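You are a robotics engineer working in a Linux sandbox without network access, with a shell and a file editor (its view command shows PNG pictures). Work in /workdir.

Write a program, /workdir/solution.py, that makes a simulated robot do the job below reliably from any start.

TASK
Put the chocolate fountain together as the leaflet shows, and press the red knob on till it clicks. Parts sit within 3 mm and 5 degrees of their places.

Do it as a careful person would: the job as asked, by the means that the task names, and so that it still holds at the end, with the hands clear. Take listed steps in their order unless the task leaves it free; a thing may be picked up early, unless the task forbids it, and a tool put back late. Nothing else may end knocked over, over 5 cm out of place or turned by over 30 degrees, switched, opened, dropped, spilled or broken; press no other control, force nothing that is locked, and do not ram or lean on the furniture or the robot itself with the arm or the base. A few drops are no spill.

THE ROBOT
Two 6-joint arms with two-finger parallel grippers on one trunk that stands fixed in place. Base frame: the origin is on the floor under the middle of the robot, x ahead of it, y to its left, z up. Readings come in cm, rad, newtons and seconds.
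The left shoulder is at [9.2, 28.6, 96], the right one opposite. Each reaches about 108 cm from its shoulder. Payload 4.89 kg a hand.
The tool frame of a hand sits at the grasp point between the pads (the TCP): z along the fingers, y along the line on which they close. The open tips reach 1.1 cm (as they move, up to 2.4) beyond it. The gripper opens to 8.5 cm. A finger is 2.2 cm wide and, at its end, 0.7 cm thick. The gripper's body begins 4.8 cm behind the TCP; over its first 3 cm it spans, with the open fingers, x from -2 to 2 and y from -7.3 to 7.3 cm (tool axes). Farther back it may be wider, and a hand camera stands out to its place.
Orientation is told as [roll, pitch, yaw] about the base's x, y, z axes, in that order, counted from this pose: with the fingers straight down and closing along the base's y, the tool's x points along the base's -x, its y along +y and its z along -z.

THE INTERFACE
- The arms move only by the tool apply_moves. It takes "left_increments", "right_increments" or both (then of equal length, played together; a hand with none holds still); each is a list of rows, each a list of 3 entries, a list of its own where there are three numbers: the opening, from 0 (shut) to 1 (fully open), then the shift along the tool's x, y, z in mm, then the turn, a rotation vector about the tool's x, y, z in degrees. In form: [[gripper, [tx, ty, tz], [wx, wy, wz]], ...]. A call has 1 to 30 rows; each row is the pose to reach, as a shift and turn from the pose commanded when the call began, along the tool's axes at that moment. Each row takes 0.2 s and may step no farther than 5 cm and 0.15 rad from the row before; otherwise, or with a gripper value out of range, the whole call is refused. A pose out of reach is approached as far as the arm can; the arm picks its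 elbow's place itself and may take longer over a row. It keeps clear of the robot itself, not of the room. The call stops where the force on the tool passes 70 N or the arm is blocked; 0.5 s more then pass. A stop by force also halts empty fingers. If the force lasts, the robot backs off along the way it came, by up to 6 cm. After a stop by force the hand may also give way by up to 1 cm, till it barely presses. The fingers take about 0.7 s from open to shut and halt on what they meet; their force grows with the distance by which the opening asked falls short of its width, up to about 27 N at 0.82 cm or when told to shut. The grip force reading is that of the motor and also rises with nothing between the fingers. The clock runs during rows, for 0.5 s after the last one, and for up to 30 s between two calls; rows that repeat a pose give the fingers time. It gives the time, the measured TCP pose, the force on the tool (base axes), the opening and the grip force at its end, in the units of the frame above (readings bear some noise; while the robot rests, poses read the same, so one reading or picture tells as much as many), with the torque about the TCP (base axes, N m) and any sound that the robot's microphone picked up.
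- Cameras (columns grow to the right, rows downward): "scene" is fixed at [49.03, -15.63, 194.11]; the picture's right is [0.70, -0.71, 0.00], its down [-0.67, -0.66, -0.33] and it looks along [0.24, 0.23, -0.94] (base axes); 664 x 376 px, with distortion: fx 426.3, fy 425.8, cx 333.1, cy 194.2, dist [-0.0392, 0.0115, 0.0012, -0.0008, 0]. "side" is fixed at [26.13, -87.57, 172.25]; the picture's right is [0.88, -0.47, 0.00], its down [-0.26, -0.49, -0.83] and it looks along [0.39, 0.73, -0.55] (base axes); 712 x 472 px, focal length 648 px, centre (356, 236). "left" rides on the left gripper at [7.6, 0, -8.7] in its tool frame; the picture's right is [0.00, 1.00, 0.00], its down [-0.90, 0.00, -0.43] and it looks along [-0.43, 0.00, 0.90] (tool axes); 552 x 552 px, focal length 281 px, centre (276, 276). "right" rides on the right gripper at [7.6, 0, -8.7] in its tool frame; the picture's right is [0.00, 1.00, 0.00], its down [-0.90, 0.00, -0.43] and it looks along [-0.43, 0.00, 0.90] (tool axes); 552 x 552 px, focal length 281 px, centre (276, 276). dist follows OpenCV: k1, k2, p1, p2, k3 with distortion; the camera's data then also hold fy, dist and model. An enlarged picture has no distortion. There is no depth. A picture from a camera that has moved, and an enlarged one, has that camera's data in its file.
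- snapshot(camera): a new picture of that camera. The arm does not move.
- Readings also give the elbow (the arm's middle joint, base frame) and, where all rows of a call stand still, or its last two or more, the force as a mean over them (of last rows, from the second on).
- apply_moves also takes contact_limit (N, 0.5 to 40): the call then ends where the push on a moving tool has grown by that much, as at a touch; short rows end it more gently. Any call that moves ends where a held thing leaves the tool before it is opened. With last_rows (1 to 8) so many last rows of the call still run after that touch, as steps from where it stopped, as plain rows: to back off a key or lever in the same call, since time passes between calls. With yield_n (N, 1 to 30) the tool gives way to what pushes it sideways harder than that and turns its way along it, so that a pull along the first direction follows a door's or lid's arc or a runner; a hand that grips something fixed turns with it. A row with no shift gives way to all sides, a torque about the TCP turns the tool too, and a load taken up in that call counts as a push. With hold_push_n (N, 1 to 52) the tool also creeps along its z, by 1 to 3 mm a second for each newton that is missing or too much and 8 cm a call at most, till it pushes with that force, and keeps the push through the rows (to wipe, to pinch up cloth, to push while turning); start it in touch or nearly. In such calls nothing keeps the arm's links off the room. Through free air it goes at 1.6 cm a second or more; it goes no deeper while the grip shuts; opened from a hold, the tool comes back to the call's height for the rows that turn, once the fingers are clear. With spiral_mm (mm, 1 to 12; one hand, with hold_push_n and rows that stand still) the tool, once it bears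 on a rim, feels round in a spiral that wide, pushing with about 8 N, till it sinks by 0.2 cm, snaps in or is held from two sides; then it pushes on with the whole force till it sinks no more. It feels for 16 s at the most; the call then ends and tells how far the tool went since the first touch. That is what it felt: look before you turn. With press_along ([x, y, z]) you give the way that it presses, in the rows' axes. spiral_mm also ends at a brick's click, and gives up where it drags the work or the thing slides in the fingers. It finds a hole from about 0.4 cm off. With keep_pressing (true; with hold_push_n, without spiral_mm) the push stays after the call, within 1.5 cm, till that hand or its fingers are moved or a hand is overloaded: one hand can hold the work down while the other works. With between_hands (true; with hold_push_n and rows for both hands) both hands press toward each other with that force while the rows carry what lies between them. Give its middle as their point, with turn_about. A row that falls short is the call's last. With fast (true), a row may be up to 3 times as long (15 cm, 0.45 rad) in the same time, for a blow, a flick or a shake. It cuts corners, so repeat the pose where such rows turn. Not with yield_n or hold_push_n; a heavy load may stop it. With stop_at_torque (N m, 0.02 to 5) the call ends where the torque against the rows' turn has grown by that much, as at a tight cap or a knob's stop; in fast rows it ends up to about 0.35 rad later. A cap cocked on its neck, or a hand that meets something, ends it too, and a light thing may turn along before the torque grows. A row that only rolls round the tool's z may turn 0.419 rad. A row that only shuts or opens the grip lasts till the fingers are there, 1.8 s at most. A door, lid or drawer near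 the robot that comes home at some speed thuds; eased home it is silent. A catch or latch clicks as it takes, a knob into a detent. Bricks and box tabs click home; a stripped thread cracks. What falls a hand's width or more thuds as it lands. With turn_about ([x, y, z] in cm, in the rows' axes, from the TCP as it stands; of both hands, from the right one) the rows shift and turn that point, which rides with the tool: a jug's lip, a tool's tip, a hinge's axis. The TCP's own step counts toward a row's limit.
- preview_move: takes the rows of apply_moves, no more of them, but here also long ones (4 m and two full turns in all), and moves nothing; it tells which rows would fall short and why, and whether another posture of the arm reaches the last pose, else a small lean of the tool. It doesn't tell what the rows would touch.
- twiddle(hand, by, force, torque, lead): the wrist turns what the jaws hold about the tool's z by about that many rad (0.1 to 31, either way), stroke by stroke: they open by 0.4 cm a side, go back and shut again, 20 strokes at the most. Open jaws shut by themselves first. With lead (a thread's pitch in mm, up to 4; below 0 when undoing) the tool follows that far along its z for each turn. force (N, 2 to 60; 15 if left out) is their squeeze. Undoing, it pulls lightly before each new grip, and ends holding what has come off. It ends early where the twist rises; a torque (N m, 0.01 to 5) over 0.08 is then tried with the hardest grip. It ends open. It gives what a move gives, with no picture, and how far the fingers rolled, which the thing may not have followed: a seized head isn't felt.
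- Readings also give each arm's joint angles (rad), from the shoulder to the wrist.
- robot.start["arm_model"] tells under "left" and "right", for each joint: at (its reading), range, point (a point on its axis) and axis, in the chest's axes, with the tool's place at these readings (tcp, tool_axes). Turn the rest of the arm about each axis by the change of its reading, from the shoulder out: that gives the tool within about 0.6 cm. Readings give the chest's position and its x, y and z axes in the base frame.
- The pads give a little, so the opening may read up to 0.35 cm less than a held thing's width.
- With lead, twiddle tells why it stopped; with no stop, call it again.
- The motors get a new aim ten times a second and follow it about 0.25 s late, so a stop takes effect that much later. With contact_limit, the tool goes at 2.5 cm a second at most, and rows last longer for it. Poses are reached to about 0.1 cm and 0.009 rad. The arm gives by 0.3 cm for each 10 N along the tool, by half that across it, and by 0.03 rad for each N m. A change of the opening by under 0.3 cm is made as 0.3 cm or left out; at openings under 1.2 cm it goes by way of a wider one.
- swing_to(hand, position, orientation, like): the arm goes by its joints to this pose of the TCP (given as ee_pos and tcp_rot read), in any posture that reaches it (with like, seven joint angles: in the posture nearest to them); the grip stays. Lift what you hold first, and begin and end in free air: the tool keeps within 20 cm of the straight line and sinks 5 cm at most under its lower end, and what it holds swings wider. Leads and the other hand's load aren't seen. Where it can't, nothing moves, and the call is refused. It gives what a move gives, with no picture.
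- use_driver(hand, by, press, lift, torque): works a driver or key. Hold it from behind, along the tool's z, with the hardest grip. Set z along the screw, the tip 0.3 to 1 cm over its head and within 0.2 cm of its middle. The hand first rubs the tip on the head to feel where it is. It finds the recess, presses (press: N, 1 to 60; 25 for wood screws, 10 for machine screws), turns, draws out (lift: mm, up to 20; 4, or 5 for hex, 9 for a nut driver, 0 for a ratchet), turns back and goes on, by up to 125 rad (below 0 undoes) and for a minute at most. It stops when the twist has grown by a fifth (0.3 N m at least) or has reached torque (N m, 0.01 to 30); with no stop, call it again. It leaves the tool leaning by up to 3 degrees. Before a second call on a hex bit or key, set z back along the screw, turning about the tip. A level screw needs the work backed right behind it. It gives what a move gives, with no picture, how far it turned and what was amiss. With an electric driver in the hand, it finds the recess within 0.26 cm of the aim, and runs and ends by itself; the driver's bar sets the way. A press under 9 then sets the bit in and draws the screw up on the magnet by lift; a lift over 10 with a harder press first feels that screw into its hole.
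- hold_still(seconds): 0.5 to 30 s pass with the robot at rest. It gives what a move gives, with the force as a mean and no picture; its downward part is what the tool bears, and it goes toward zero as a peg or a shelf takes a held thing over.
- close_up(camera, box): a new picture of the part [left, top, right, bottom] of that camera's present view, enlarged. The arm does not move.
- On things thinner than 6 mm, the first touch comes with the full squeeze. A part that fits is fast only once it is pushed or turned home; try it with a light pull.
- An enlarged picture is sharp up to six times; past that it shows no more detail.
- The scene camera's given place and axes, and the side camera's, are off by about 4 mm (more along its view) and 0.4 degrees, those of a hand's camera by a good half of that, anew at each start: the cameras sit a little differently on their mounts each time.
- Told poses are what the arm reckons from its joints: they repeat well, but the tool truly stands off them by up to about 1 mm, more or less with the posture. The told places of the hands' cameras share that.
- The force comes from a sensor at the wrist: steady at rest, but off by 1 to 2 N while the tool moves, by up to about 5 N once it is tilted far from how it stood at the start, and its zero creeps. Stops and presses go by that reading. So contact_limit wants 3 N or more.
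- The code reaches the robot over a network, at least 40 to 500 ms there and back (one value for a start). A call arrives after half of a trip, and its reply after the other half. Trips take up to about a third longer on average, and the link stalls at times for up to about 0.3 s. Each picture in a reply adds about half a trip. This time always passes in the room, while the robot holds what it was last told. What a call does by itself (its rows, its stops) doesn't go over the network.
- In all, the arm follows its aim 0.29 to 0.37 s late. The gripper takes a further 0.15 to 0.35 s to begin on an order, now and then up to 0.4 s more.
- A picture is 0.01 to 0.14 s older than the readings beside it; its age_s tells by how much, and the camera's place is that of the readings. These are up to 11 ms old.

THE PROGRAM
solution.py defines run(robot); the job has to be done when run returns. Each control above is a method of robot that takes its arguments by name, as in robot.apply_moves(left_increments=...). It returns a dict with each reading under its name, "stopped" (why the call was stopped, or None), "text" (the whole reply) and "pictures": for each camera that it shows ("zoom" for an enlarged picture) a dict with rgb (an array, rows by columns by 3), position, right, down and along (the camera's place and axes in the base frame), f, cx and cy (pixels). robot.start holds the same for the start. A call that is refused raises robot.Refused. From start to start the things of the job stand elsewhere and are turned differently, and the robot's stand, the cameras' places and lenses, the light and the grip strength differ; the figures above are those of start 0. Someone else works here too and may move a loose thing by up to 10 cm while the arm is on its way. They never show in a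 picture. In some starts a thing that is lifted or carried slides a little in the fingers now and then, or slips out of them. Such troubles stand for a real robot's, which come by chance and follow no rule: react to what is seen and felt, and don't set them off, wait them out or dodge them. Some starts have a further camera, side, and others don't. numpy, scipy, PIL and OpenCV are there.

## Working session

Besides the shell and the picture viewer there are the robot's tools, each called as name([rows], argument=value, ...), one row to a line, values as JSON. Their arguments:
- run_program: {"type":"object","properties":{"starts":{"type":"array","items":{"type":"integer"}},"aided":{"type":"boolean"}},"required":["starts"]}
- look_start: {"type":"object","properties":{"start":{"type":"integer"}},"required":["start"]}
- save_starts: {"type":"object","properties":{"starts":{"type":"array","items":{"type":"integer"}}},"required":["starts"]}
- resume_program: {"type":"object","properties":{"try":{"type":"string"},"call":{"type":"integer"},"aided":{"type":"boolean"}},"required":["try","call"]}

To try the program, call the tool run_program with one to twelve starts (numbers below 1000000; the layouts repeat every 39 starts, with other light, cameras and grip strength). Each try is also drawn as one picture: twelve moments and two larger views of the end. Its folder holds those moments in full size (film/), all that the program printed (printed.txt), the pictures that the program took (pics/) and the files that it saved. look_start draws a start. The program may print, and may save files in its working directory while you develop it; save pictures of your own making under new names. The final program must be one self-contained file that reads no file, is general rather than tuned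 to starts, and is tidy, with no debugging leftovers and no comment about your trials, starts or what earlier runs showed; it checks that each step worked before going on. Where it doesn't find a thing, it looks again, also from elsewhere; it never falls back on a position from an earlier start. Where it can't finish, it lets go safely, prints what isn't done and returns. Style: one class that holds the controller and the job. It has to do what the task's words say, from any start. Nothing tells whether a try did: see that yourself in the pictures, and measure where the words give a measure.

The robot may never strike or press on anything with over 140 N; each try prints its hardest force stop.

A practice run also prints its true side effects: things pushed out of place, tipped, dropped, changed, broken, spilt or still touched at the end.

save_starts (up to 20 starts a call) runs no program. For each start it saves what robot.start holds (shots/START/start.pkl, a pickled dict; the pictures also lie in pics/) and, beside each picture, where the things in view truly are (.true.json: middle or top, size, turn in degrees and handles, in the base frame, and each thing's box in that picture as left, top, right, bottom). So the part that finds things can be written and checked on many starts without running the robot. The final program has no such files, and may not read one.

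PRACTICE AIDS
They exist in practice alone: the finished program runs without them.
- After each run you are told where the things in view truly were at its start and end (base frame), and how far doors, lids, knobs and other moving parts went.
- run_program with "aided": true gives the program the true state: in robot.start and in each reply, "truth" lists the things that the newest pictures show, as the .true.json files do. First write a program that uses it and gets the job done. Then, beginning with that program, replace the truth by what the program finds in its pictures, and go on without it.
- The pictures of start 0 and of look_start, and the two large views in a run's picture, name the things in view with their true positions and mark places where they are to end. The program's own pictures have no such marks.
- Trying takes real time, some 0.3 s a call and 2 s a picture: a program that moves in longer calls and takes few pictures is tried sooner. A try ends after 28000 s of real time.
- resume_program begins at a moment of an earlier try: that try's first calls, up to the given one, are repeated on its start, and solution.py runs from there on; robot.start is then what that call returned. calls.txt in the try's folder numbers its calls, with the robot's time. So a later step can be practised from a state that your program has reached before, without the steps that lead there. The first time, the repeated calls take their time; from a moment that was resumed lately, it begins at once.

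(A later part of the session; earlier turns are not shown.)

View /workdir/runs/002_start0/pics/001_zoom.png

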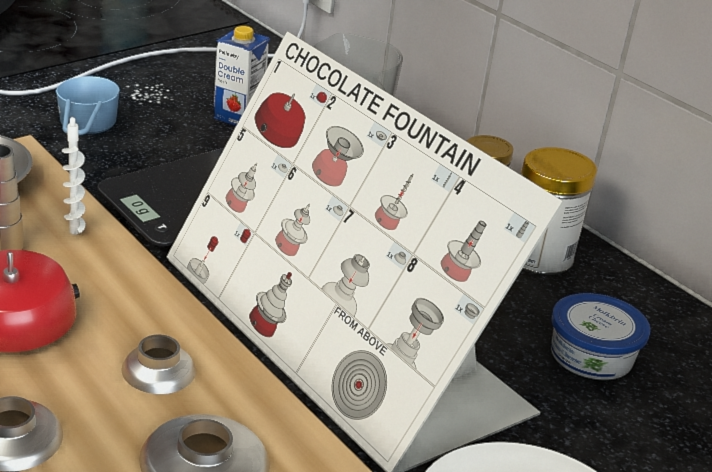

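View /workdir/runs/002_start0/pics/002_zoom.png

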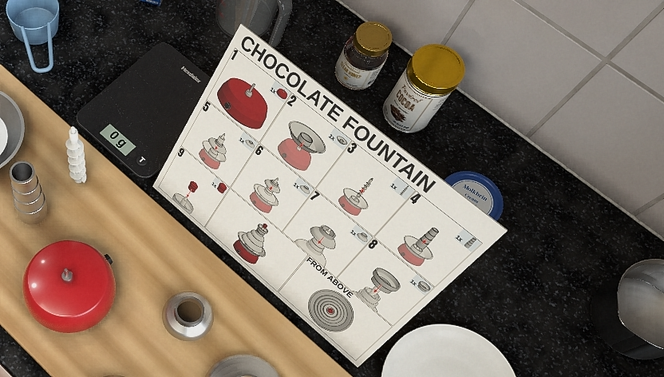

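View /workdir/runs/002_start0/pics/003_zoom.png

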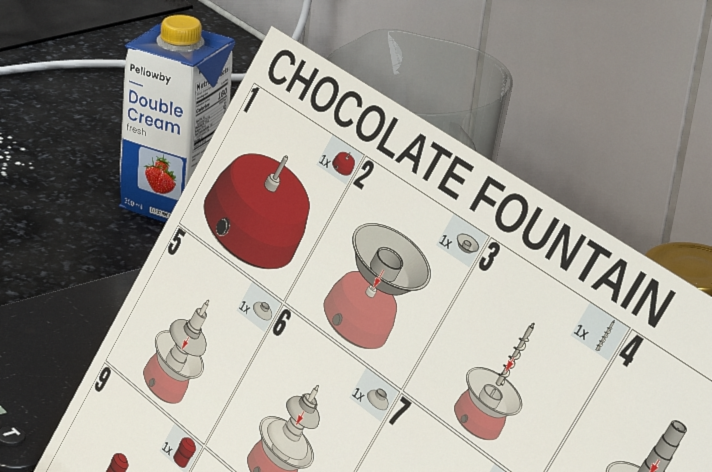

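View /workdir/runs/002_start0/pics/004_zoom.png

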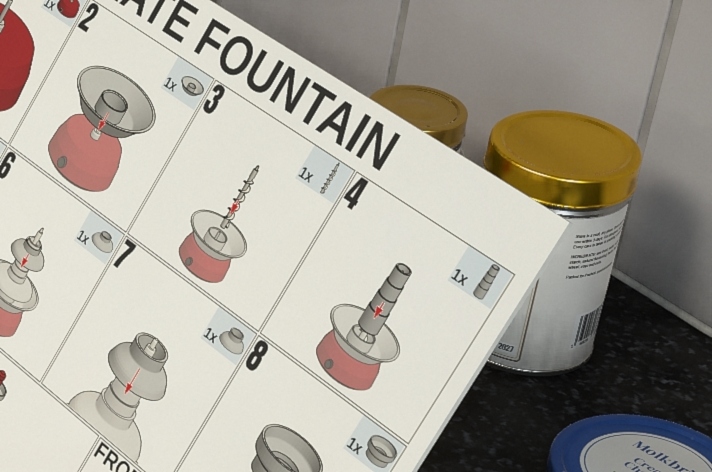

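View /workdir/runs/002_start0/pics/005_zoom.png

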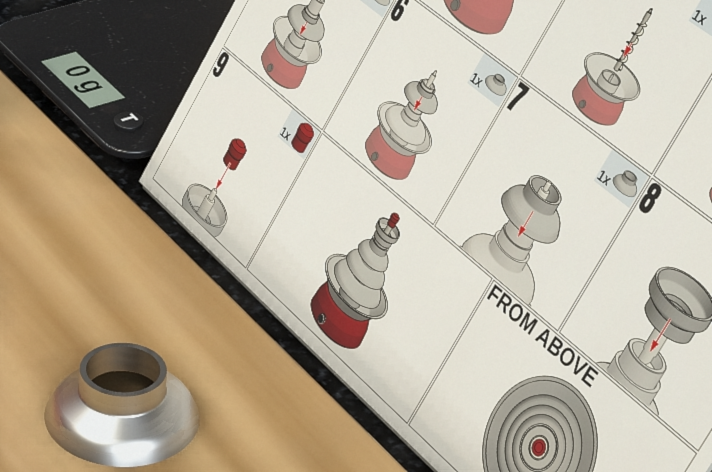

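View /workdir/runs/002_start0/pics/007_zoom.png

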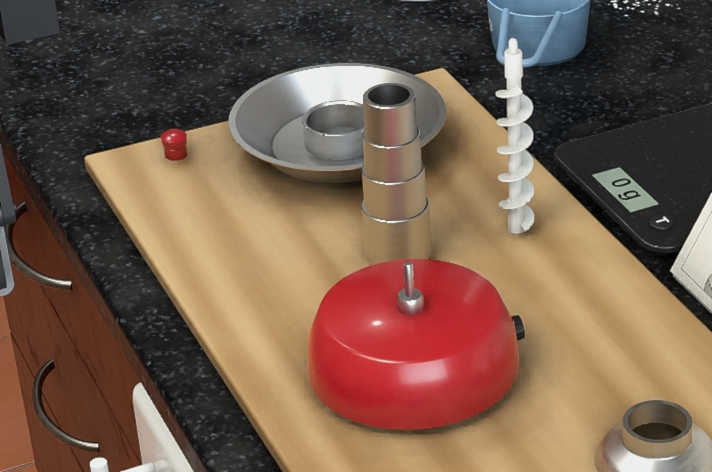

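View /workdir/runs/002_start0/pics/008_zoom.png

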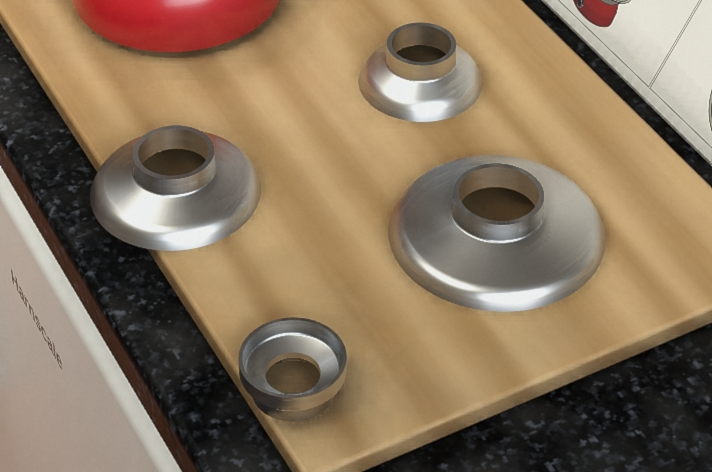

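```bash
cd /workdir; mkdir -p dev; cat > dev/ls.py <<'EOF'
import pickle, json, glob, numpy as np, cv2, os,sys
ids=sorted(int(x) for x in os.listdir('shots'))
for i in ids:
    s=pickle.load(open(f'shots/{i}/start.pkl','rb'))
    th={}
    for f in glob.glob(f'shots/{i}/pics/*.true.json'):
        for t in json.load(open(f))['things']: th[t['name']]=t
    print(i, list(s['pictures']), 'L',s['left_ee_pos'],s['left_tcp_rot'],'R',s['right_ee_pos'],s['right_tcp_rot'],'chest',s['chest position'], s['chest axes'][0])
    p=s['pictures']['scene']; print('   scene',p['position'],p['along'],p['f'],p['rgb'].shape,p.get('dist'),p.get('model'), 'hand', s['pictures']['left']['f'], s['pictures']['left']['rgb'].shape, s['pictures']['left'].get('dist'))
    print('   ', '; '.join(f"{n.split()[0] if 'tier' in n else n.split()[-1]} {t['centre']} {t['size'][0]}x{t['size'][2]} t{t['tilt']}" for n,t in th.items()))
EOF
python3 dev/ls.py
```

```text
0 ['scene', 'right', 'left', 'side'] L [47.59, 38.18, 124.73] [0.0, 0.0, 0.0] R [37.51, -9.86, 125.87] [0.0, 0.0, 0.0] chest [-0.0, -0.0, 95.99] [1.0, 0.0, 0.0]
   scene [ 49.03 -15.63 194.11] [ 0.2352  0.2334 -0.9435] 426.3 (376, 664, 3) [-0.0392  0.0115  0.0012 -0.0008  0.    ] radial hand 280.7 (552, 552, 3) None
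    base [68.4, 14.1, 95.7] 14.0x8.6 t0; basin [75.2, 43.8, 92.8] 16.6x2.9 t0; auger [82.0, 26.5, 99.2] 2.6x15.6 t0; tower [73.0, 27.7, 97.9] 4.8x13.0 t0; large [74.7, -15.4, 92.9] 12.4x3.0 t0; medium [60.0, -3.5, 92.9] 10.0x3.0 t0; small [77.7, -1.5, 92.9] 7.8x3.0 t0; cup [59.1, -20.4, 92.6] 5.6x2.4 t0; knob [63.4, 48.6, 92.4] 2.0x2.0 t0
1 ['scene', 'right', 'left', 'side'] L [48.96, 35.84, 119.91] [0.0, 0.0, 0.0] R [37.55, -9.77, 124.43] [0.002, -0.001, 0.0] chest [0.0, -0.01, 96.01] [1.0, 0.0, 0.0]
   scene [ 47.53 -16.26 194.19] [ 0.3075  0.2511 -0.9178] 473.6 (376, 664, 3) [-0.0392  0.0115  0.0012 -0.0008  0.    ] radial hand 280.7 (552, 552, 3) None
    base [75.2, 13.0, 95.7] 14.0x8.6 t0; basin [81.0, 40.0, 92.8] 16.6x2.9 t0; auger [87.0, 26.5, 99.2] 2.6x15.6 t0; tower [66.0, 25.0, 97.9] 4.8x13.0 t0; large [83.5, -16.0, 92.9] 12.4x3.0 t0; medium [70.0, -2.0, 92.9] 10.0x3.0 t0; small [84.8, -1.6, 92.9] 7.8x3.0 t0; cup [67.9, -17.4, 92.6] 5.6x2.4 t0; knob [64.4, 46.7, 92.4] 2.0x2.0 t0
2 ['scene', 'right', 'left', 'side'] L [52.13, 20.65, 117.88] [0.0, 0.0, 0.0] R [51.02, -23.08, 117.28] [0.0, 0.002, 0.0] chest [-0.0, -0.01, 95.99] [1.0, -0.0002, 0.0]
   scene [ 69.76 -19.86 196.72] [-0.0882  0.1387 -0.9864] 359.6 (376, 664, 3) [-0.0392  0.0115  0.0012 -0.0008  0.    ] radial hand 280.7 (552, 552, 3) None
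    base [65.2, -2.0, 95.7] 14.0x8.6 t0; basin [70.5, 26.9, 92.8] 16.6x2.9 t0; auger [77.0, 11.5, 99.2] 2.6x15.6 t0; tower [80.0, -1.1, 97.9] 4.8x13.0 t0; large [72.8, -30.2, 92.9] 12.4x3.0 t0; medium [55.1, -16.4, 92.9] 10.0x3.0 t0; small [75.1, -15.4, 92.9] 7.8x3.0 t0; cup [55.2, -33.1, 92.6] 5.6x2.4 t0; knob [56.5, 28.6, 92.4] 2.0x2.0 t0; board [67.5, -2.0, 91.7] 78.0x3.4 t0
3 ['scene', 'right', 'left', 'side'] L [37.04, 11.6, 125.46] [0.0, 0.0, 0.0] R [50.36, -24.64, 121.51] [0.0, -0.001, 0.0] chest [-0.0, -0.0, 96.0] [1.0, -0.0002, 0.0]
   scene [ 38.04  18.39 196.21] [ 0.2889 -0.2119 -0.9336] 446.4 (376, 664, 3) [-0.0392  0.0115  0.0012 -0.0008  0.    ] radial hand 280.7 (552, 552, 3) None
    base [62.7, 1.6, 95.7] 14.0x8.6 t0; basin [70.6, 28.4, 92.8] 16.6x2.9 t0; auger [76.6, 14.9, 99.2] 2.6x15.6 t0; tower [62.0, 14.2, 97.9] 4.8x13.0 t0; large [68.0, -35.8, 92.9] 12.4x3.0 t0; medium [59.6, -13.6, 92.9] 10.0x3.0 t0; small [71.1, -12.7, 92.9] 7.8x3.0 t0; cup [50.5, -27.9, 92.2] 5.6x2.4 t32; knob [54.2, 29.0, 92.4] 2.0x2.0 t0; board [67.1, 1.4, 91.7] 78.0x3.4 t0
4 ['scene', 'right', 'left', 'side'] L [45.63, 12.84, 119.18] [0.0, 0.002, 0.0] R [47.45, -29.84, 121.58] [0.0, 0.0, 0.0] chest [-0.01, 0.0, 96.01] [1.0, 0.0, 0.0]
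   scene [ 35.08 -27.42 194.78] [ 0.3103  0.1727 -0.9348] 471.7 (376, 664, 3) [-0.0392  0.0115  0.0012 -0.0008  0.    ] radial hand 280.7 (552, 552, 3) None
    base [60.6, -4.8, 95.7] 14.0x8.6 t0; basin [71.0, 20.0, 92.8] 16.6x2.9 t0; auger [77.0, 6.5, 99.2] 2.6x15.6 t0; tower [60.5, 7.0, 97.9] 4.8x13.0 t0; large [71.7, -37.8, 92.9] 12.4x3.0 t0; medium [60.0, -22.0, 92.9] 10.0x3.0 t0; small [77.5, -21.0, 92.9] 7.8x3.0 t0; cup [59.1, -39.1, 92.6] 5.6x2.4 t0; knob [52.7, 19.7, 92.4] 2.0x2.0 t0; board [67.5, -7.0, 91.7] 78.0x3.4 t0
5 ['scene', 'right', 'left', 'side'] L [49.46, 26.35, 121.28] [0.0, 0.0, 0.0] R [36.42, -13.38, 127.51] [0.0, 0.0, 0.0] chest [0.0, 0.01, 96.0] [1.0, -0.0002, 0.0]
   scene [ 37.57 -34.01 226.25] [ 0.2883  0.2821 -0.9151] 500.2 (376, 664, 3) [-0.0392  0.0115  0.0012 -0.0008  0.    ] radial hand 280.7 (552, 552, 3) None
    base [71.9, 9.2, 95.7] 14.0x8.6 t0; basin [81.0, 35.0, 92.8] 16.6x2.9 t0; auger [87.0, 21.5, 99.2] 2.6x15.6 t0; tower [67.5, 29.5, 97.9] 4.8x13.0 t0; large [83.5, -21.0, 92.9] 12.4x3.0 t0; medium [70.0, -7.0, 92.9] 10.0x3.0 t0; small [87.9, -0.9, 92.9] 7.8x3.0 t0; cup [62.4, -18.2, 92.6] 5.6x2.4 t0; knob [63.4, 43.4, 92.4] 2.0x2.0 t0
6 ['scene', 'right', 'left', 'side'] L [51.21, 22.77, 122.11] [0.0, 0.0, 0.0] R [43.88, -18.03, 122.41] [0.0, -0.002, 0.0] chest [-0.0, 0.03, 95.99] [1.0, 0.0, 0.0]
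   scene [ 32.02 -19.4  200.04] [ 0.2856  0.0932 -0.9538] 500.2 (376, 664, 3) [-0.0392  0.0115  0.0012 -0.0008  0.    ] radial hand 280.7 (552, 552, 3) None
    base [53.3, 0.4, 95.7] 14.0x8.6 t0; basin [66.0, 25.0, 92.8] 16.6x2.9 t0; auger [72.0, 11.5, 99.2] 2.6x15.6 t0; tower [51.6, 16.4, 97.9] 4.8x13.0 t0; large [64.5, -41.3, 92.9] 12.4x3.0 t13; medium [50.4, -15.3, 92.9] 10.0x3.0 t0; small [68.5, 0.2, 92.9] 7.8x3.0 t0; cup [49.1, -28.9, 92.6] 5.6x2.4 t0; knob [49.5, 29.5, 92.4] 2.0x2.0 t0; board [62.5, -2.0, 91.7] 78.0x3.4 t0
7 ['scene', 'right', 'left', 'side'] L [35.71, 15.09, 127.33] [0.0, 0.0, -0.002] R [44.09, -17.47, 121.9] [0.0, -0.002, 0.002] chest [-0.0, 0.0, 95.98] [1.0, 0.0, 0.0]
   scene [ 45.88   6.07 198.19] [ 0.2378 -0.1659 -0.957 ] 465.7 (376, 664, 3) [-0.0392  0.0115  0.0012 -0.0008  0.    ] radial hand 280.7 (552, 552, 3) None
    base [70.7, 6.7, 95.7] 14.0x8.6 t0; basin [76.0, 25.0, 92.8] 16.6x2.9 t0; auger [82.0, 11.5, 99.2] 2.6x15.6 t0; tower [83.6, -1.6, 97.9] 4.8x13.0 t0; large [75.5, -34.0, 92.9] 12.4x3.0 t0; medium [61.6, -16.1, 92.9] 10.0x3.0 t0; small [80.5, -18.0, 92.9] 7.8x3.0 t0; cup [64.0, -34.4, 92.6] 5.6x2.4 t0; knob [62.2, 28.0, 92.4] 2.0x2.0 t0; board [72.5, -2.0, 91.7] 78.0x3.4 t0
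8 ['scene', 'right', 'left', 'side'] L [42.03, 22.04, 127.84] [0.0, -0.002, -0.001] R [45.39, -13.79, 118.87] [0.0, -0.001, 0.0] chest [0.02, 0.02, 96.0] [1.0, 0.0, 0.0]
   scene [ 37.12  20.63 195.1 ] [ 0.3573 -0.1693 -0.9185] 499.8 (376, 664, 3) [-0.0392  0.0115  0.0012 -0.0008  0.    ] radial hand 280.7 (552, 552, 3) None
    base [69.2, 7.7, 95.7] 14.0x8.6 t0; basin [73.9, 34.5, 92.8] 16.6x2.9 t0; auger [82.0, 16.5, 99.2] 2.6x15.6 t0; tower [82.6, 3.0, 97.9] 4.8x13.0 t0; large [78.5, -26.0, 92.9] 12.4x3.0 t0; medium [65.0, -12.0, 92.9] 10.0x3.0 t0; small [79.3, -11.8, 92.9] 7.8x3.0 t0; cup [59.2, -27.4, 92.6] 5.6x2.4 t0; knob [60.9, 37.4, 92.4] 2.0x2.0 t0; board [72.5, 3.0, 91.7] 78.0x3.4 t0
9 ['scene', 'right', 'left', 'side'] L [45.48, 13.43, 123.8] [0.0, -0.002, 0.0] R [44.37, -17.01, 123.0] [0.002, -0.004, 0.0] chest [-0.01, -0.0, 96.01] [1.0, 0.0, 0.0]
   scene [ 52.54   2.45 195.58] [ 0.2655 -0.0976 -0.9592] 500.2 (376, 664, 3) [-0.0392  0.0115  0.0012 -0.0008  0.    ] radial hand 280.7 (552, 552, 3) None
    base [83.0, -2.3, 95.7] 14.0x8.6 t0; basin [81.0, 25.0, 92.8] 16.6x2.9 t0; auger [87.0, 11.5, 99.2] 2.6x15.6 t0; tower [66.5, 11.8, 97.9] 4.8x13.0 t0; large [83.5, -31.0, 92.9] 12.4x3.0 t0; medium [66.3, 0.9, 92.9] 10.0x3.0 t0; small [85.5, -18.0, 92.9] 7.8x3.0 t0; cup [65.8, -38.4, 92.6] 5.6x2.4 t0; knob [65.7, 27.9, 92.4] 2.0x2.0 t0
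10 ['scene', 'right', 'left', 'side'] L [46.73, 30.97, 124.67] [0.0, 0.0, 0.0] R [45.43, -13.67, 121.63] [0.0, 0.0, 0.0] chest [0.01, -0.0, 95.97] [1.0, 0.0, 0.0]
   scene [ 33.13  26.98 196.86] [ 0.3559 -0.0907 -0.9301] 500.2 (376, 664, 3) [-0.0392  0.0115  0.0012 -0.0008  0.    ] radial hand 280.7 (552, 552, 3) None
    base [65.2, 13.0, 95.7] 14.0x8.6 t0; basin [68.6, 46.4, 92.8] 16.6x2.9 t0; auger [77.0, 26.5, 99.2] 2.6x15.6 t0; tower [66.7, 26.2, 97.9] 4.8x13.0 t0; large [73.5, -16.0, 92.9] 12.4x3.0 t0; medium [60.0, -2.0, 92.9] 10.0x3.0 t0; small [71.6, -2.4, 92.9] 7.8x3.0 t0; cup [56.6, -12.5, 92.6] 5.6x2.4 t0; knob [53.5, 46.4, 92.4] 2.0x2.0 t0; board [67.5, 13.0, 91.7] 78.0x3.4 t0
11 ['scene', 'right', 'left', 'side'] L [45.51, 13.39, 123.17] [0.0, 0.0, 0.0] R [51.13, -23.08, 119.65] [-0.002, 0.0, -0.002] chest [0.02, -0.0, 95.99] [1.0, -0.0002, 0.0]
   scene [ 49.26 -32.31 193.61] [ 0.3057  0.2559 -0.9171] 477.6 (376, 664, 3) [-0.0392  0.0115  0.0012 -0.0008  0.    ] radial hand 280.7 (552, 552, 3) None
    base [78.0, -0.1, 95.7] 14.0x8.6 t0; basin [81.0, 25.0, 92.8] 16.6x2.9 t0; auger [87.0, 11.5, 99.2] 2.6x15.6 t0; tower [74.2, 12.8, 97.9] 4.8x13.0 t0; large [85.8, -31.6, 92.9] 12.4x3.0 t0; medium [70.0, -17.0, 92.9] 10.0x3.0 t0; small [84.7, -14.8, 92.9] 7.8x3.0 t0; cup [69.6, -33.4, 92.6] 5.6x2.4 t0; knob [64.6, 27.5, 92.4] 2.0x2.0 t0; board [77.5, -2.0, 91.7] 78.0x3.4 t0
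12 ['scene', 'right', 'left', 'side'] L [41.74, 22.51, 125.27] [0.0, 0.0, 0.0] R [45.65, -12.95, 118.58] [0.0, -0.001, 0.0] chest [-0.01, 0.01, 96.0] [1.0, 0.0, 0.0]
   scene [ 41.67  33.11 191.42] [ 0.249  -0.2717 -0.9296] 401.7 (376, 664, 3) [-0.0392  0.0115  0.0012 -0.0008  0.    ] radial hand 280.7 (552, 552, 3) None
    base [67.2, 11.2, 95.7] 14.0x8.6 t0; basin [71.0, 35.0, 92.8] 16.6x2.9 t0; auger [77.0, 21.5, 99.2] 2.6x15.6 t0; tower [58.1, 23.2, 97.9] 4.8x13.0 t0; large [73.5, -21.0, 92.9] 12.4x3.0 t0; medium [64.9, -6.4, 92.9] 10.0x3.0 t0; small [78.3, -3.0, 92.9] 7.8x3.0 t0; cup [55.7, -17.8, 92.6] 5.6x2.4 t0; knob [52.9, 37.6, 92.4] 2.0x2.0 t0; board [67.5, 8.0, 91.7] 78.0x3.4 t0
13 ['scene', 'right', 'left', 'side'] L [49.5, 26.28, 121.12] [0.0, 0.0, 0.0] R [37.43, -10.45, 125.64] [0.0, 0.0, 0.002] chest [0.02, 0.02, 95.99] [1.0, 0.0, 0.0]
   scene [ 41.88  -8.13 196.61] [ 0.2685  0.1556 -0.9506] 499.8 (376, 664, 3) [-0.0392  0.0115  0.0012 -0.0008  0.    ] radial hand 280.7 (552, 552, 3) None
    base [73.3, 15.7, 95.7] 14.0x8.6 t0; basin [71.0, 40.0, 92.8] 16.6x2.9 t0; auger [77.0, 26.5, 99.2] 2.6x15.6 t0; tower [59.7, 20.9, 97.9] 4.8x13.0 t0; large [75.7, -17.9, 92.9] 12.4x3.0 t0; medium [64.1, -3.2, 92.9] 10.0x3.0 t0; small [78.2, -2.0, 92.9] 7.8x3.0 t0; cup [61.7, -17.7, 92.6] 5.6x2.4 t0; knob [55.7, 37.7, 92.4] 2.0x2.0 t0; board [67.5, 13.0, 91.7] 78.0x3.4 t0
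14 ['scene', 'right', 'left', 'side'] L [49.12, 27.02, 122.72] [0.0, 0.0, 0.0] R [44.75, -15.84, 122.26] [0.0, -0.001, 0.0] chest [0.01, -0.0, 95.99] [1.0, 0.0, 0.0]
   scene [ 45.96   9.21 197.65] [ 0.2539 -0.0876 -0.9633] 500.2 (376, 664, 3) [-0.0392  0.0115  0.0012 -0.0008  0.    ] radial hand 280.7 (552, 552, 3) None
    base [70.2, 8.0, 95.7] 14.0x8.6 t0; basin [72.1, 35.5, 92.8] 16.6x2.9 t0; auger [82.0, 21.5, 99.2] 2.6x15.6 t0; tower [67.7, 23.0, 97.9] 4.8x13.0 t0; large [77.5, -27.3, 92.9] 12.4x3.0 t0; medium [61.8, -8.4, 92.9] 10.0x3.0 t0; small [80.5, -8.0, 92.9] 7.8x3.0 t0; cup [55.9, -21.4, 92.1] 5.6x2.4 t31; knob [55.9, 33.1, 91.0] 2.0x2.0 t86; board [72.5, 8.0, 91.7] 78.0x3.4 t0
15 ['scene', 'right', 'left', 'side'] L [50.1, 25.21, 118.18] [0.0, 0.0, 0.001] R [45.09, -14.66, 122.48] [0.0, 0.0, 0.0] chest [-0.01, 0.01, 95.99] [1.0, -0.0002, 0.0]
   scene [ 42.13 -13.07 199.28] [ 0.2273  0.1037 -0.9683] 484.0 (376, 664, 3) [-0.0392  0.0115  0.0012 -0.0008  0.    ] radial hand 280.7 (552, 552, 3) None
    base [62.5, 1.7, 95.7] 14.0x8.6 t0; basin [71.0, 30.0, 92.8] 16.6x2.9 t0; auger [77.0, 16.5, 99.2] 2.6x15.6 t0; tower [56.8, 23.9, 97.9] 4.8x13.0 t0; large [72.0, -31.4, 92.9] 12.4x3.0 t0; medium [60.0, -12.0, 92.9] 10.0x3.0 t0; small [76.0, -8.1, 92.9] 7.8x3.0 t0; cup [52.1, -22.7, 92.6] 5.6x2.4 t0; knob [58.2, 38.3, 92.4] 2.0x2.0 t0; board [67.5, 3.0, 91.7] 78.0x3.4 t0
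16 ['scene', 'right', 'left', 'side'] L [51.51, 22.25, 117.66] [0.002, 0.0, 0.0] R [44.93, -15.27, 120.47] [0.0, -0.002, 0.0] chest [-0.0, 0.0, 96.02] [1.0, 0.0, 0.0]
   scene [ 35.09  -6.15 190.46] [ 0.4352  0.0269 -0.8999] 500.2 (376, 664, 3) [-0.0392  0.0115  0.0012 -0.0008  0.    ] radial hand 280.7 (552, 552, 3) None
    base [75.2, -2.0, 95.7] 14.0x8.6 t0; basin [81.0, 25.0, 92.8] 16.6x2.9 t0; auger [87.0, 11.5, 99.2] 2.6x15.6 t0; tower [69.3, 10.1, 97.9] 4.8x13.0 t0; large [83.5, -31.0, 92.9] 12.4x3.0 t0; medium [70.0, -17.0, 92.9] 10.0x3.0 t0; small [85.5, -18.0, 92.9] 7.8x3.0 t0; cup [70.2, -38.7, 92.6] 5.6x2.4 t0; knob [69.0, 32.4, 92.4] 2.0x2.0 t0; board [77.5, -2.0, 91.7] 78.0x3.4 t0
17 ['scene', 'right', 'left', 'side'] L [53.86, 30.88, 118.01] [0.0, 0.0, -0.002] R [46.73, -8.1, 119.27] [0.0, 0.0, 0.0] chest [0.01, -0.02, 96.0] [1.0, -0.0002, 0.0]
   scene [ 64.81  -0.75 198.1 ] [-0.0445  0.0143 -0.9989] 410.1 (376, 664, 3) [-0.0392  0.0115  0.0012 -0.0008  0.    ] radial hand 280.7 (552, 552, 3) NoneTraceback (most recent call last):
  File "/workdir/dev/ls.py", line 10, in <module>
    print('   ', '; '.join(f"{n.split()[0] if 'tier' in n else n.split()[-1]} {t['centre']} {t['size'][0]}x{t['size'][2]} t{t['tilt']}" for n,t in th.items()))
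                 ~~~~~~~~~^^^^^^^^^^^^^^^^^^^^^^^^^^^^^^^^^^^^^^^^^^^^^^^^^^^^^^^^^^^^^^^^^^^^^^^^^^^^^^^^^^^^^^^^^^^^^^^^^^^^^^^^^^^^^^^^^^^^^^^^^^^^^^^^^^^^
  File "/workdir/dev/ls.py", line 10, in <genexpr>
    print('   ', '; '.join(f"{n.split()[0] if 'tier' in n else n.split()[-1]} {t['centre']} {t['size'][0]}x{t['size'][2]} t{t['tilt']}" for n,t in th.items()))
                                                                                             ~^^^^^^^^
KeyError: 'size'
```

```bash
cd /workdir; cat > dev/mont.py <<'EOF'
import sys, cv2, numpy as np
def mont(files, out, cols, w):
    ims=[]
    for f in files:
        im=cv2.imread(f) if isinstance(f,str) else f
        h=int(im.shape[0]*w/im.shape[1]); ims.append(cv2.resize(im,(w,h),interpolation=cv2.INTER_AREA if w<im.shape[1] else cv2.INTER_CUBIC))
    H=max(i.shape[0] for i in ims)
    rows=(len(ims)+cols-1)//cols
    M=np.zeros((rows*H,cols*w,3),np.uint8)
    for k,im in enumerate(ims):
        M[(k//cols)*H:(k//cols)*H+im.shape[0],(k%cols)*w:(k%cols+1)*w]=im
    cv2.imwrite(out,M)
if __name__=='__main__':
    mont(sys.argv[4:],sys.argv[1],int(sys.argv[2]),int(sys.argv[3]))
EOF
python3 dev/mont.py pics/m1.png 3 660 shots/{1,2,3,4,5,6,7,8,9}/pics/000_scene.png; python3 dev/mont.py pics/m2.png 3 660 shots/{10,11,12,13,14,15,16,17,18}/pics/000_scene.png
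```

```text
(no output)
```

View /workdir/pics/m1.png

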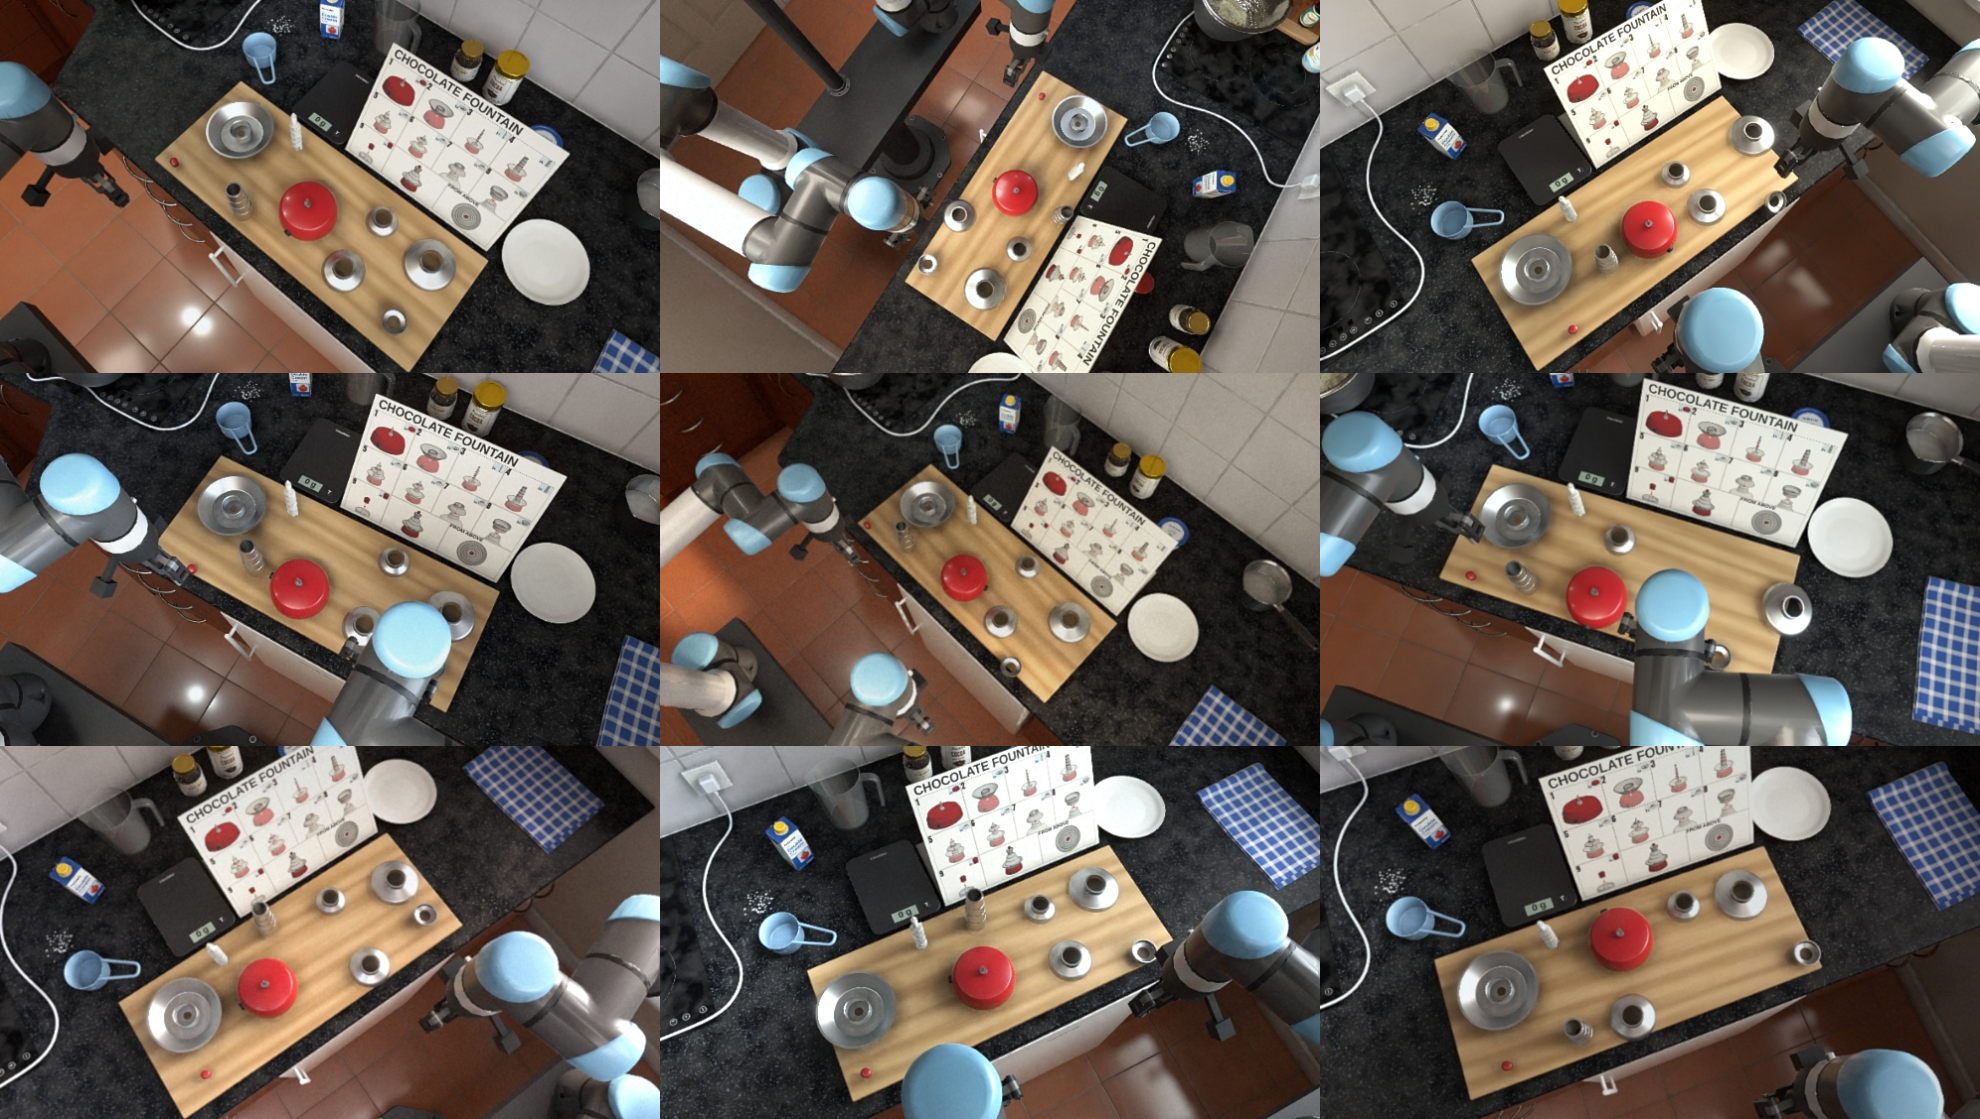

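```bash
cd /workdir; cat > dev/ls.py <<'EOF'
import pickle, json, glob, numpy as np, cv2, os,sys
ids=[int(a) for a in sys.argv[1:]] or sorted(int(x) for x in os.listdir('shots'))
for i in ids:
    s=pickle.load(open(f'shots/{i}/start.pkl','rb'))
    th={}
    for f in glob.glob(f'shots/{i}/pics/*.true.json'):
        for t in json.load(open(f))['things']: th[t['name']]=t
    print(i, list(s['pictures']), '; '.join(f"{n.split()[0] if 'tier' in n else n.split()[-1]} {t['centre']} t{t['tilt']}" if 'size' in t else str(t) for n,t in th.items()))
EOF
python3 dev/ls.py 17 18 19; cat shots/14/pics/000_scene.true.json; echo;  cat shots/3/pics/000_scene.true.json | tr '{' '\n' | grep -E 'cup|board'
```

```text
17 ['scene', 'right', 'left', 'side'] base [60.2, 8.0, 95.7] t0; basin [66.0, 35.0, 92.8] t0; auger [72.0, 21.5, 99.2] t0; tower [72.5, 3.2, 97.9] t0; large [68.5, -21.0, 92.9] t0; medium [51.4, -6.8, 92.9] t0; small [68.1, -7.0, 92.9] t0; cup [51.0, -18.1, 92.6] t0; knob [51.0, 44.1, 92.4] t0; board [62.5, 8.0, 91.7] t0; {'name': 'kitchen scale tare button', 'centre': [81.4, 16.5, 91.9], 'handles': [[81.4, 16.5, 92.1]], 'moves': 'slides', 'axis': [0.0, 0.0, -1.0], 'now': -0.0, 'shut_open': [0.0, 0.2]}
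18 ['scene', 'right', 'left', 'side'] base [70.1, 6.2, 95.7] t0; basin [76.0, 25.0, 92.8] t0; auger [82.0, 11.5, 99.2] t0; tower [84.4, 0.1, 97.9] t0; large [75.8, -33.5, 92.9] t0; medium [60.9, -16.6, 92.9] t0; small [80.5, -18.0, 92.9] t0; cup [62.9, -37.6, 92.6] t0; knob [59.0, 29.0, 92.4] t0
19 ['scene', 'right', 'left', 'side'] base [56.5, -0.6, 95.7] t0; basin [66.0, 25.0, 92.8] t0; auger [72.0, 11.5, 99.2] t0; tower [72.8, -5.5, 97.9] t0; large [66.2, -37.8, 92.9] t0; medium [55.0, -17.0, 92.9] t0; small [70.5, -18.0, 92.9] t0; cup [51.8, -28.9, 92.6] t0; knob [50.8, 31.7, 92.4] t0; board [62.5, -2.0, 91.7] t0; leaflet [89.5, -18.5, 103.3] t0
{"time_s": 0.0, "things": [{"name": "fountain base", "centre": [70.2, 8.0, 95.7], "size": [14.0, 14.6, 8.6], "yaw": -90.0, "tilt": 0, "foot_top_z": [91.4, 100.0], "box": [266, 190, 331, 257]}, {"name": "chocolate basin", "centre": [72.1, 35.5, 92.8], "size": [16.6, 16.6, 2.9], "yaw": 4.0, "tilt": 0, "foot_top_z": [91.4, 94.3], "box": [130, 215, 211, 296]}, {"name": "white auger", "centre": [82.0, 21.5, 99.2], "size": [2.6, 2.6, 15.6], "yaw": -90.0, "tilt": 0, "foot_top_z": [91.4, 107.0], "box": [207, 171, 231, 198]}, {"name": "fountain tower", "centre": [67.7, 23.0, 97.9], "size": [4.8, 4.8, 13.0], "yaw": -91.0, "tilt": 0, "foot_top_z": [91.4, 104.4], "box": [215, 238, 247, 269]}, {"name": "large tier", "centre": [77.5, -27.3, 92.9], "size": [12.4, 12.4, 3.0], "yaw": -176.0, "tilt": 0, "foot_top_z": [91.4, 94.4], "box": [411, 122, 465, 173]}, {"name": "medium tier", "centre": [61.8, -8.4, 92.9], "size": [10.0, 10.0, 3.0], "yaw": 62.0, "tilt": 0, "foot_top_z": [91.4, 94.4], "box": [361, 215, 407, 261]}, {"name": "small tier", "centre": [80.5, -8.0, 92.9], "size": [7.8, 7.8, 3.0], "yaw": -90.0, "tilt": 0, "foot_top_z": [91.4, 94.4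], "box": [336, 145, 371, 177]}, {"name": "crown cup", "centre": [55.9, -21.4, 92.1], "size": [5.6, 5.6, 2.4], "yaw": 38.0, "tilt": 31, "foot_top_z": [89.1, 95.2], "box": [439, 231, 465, 258]}, {"name": "red auger knob", "centre": [55.9, 33.1, 91.0], "size": [2.0, 2.0, 2.0], "yaw": -94.0, "tilt": 86, "foot_top_z": [89.5, 92.4], "box": [200, 321, 211, 333]}, {"name": "pastry board", "centre": [72.5, 8.0, 91.7], "size": [78.0, 31.0, 3.4], "yaw": -90.0, "tilt": 0, "foot_top_z": [90.0, 93.4], "box": [108, 104, 487, 326]}]}
"name": "crown cup", "centre": [50.5, -27.9, 92.2], "size": [5.6, 5.6, 2.4], "yaw": -83.0, "tilt": 32, "foot_top_z": [89.5, 94.9], "box": [446, 192, 469, 215]}, 
"name": "pastry board", "centre": [67.1, 1.4, 91.7], "size": [78.0, 31.0, 3.4], "yaw": -90.0, "tilt": 0, "foot_top_z": [90.0, 93.4], "box": [152, 97, 480, 373]}]}
```

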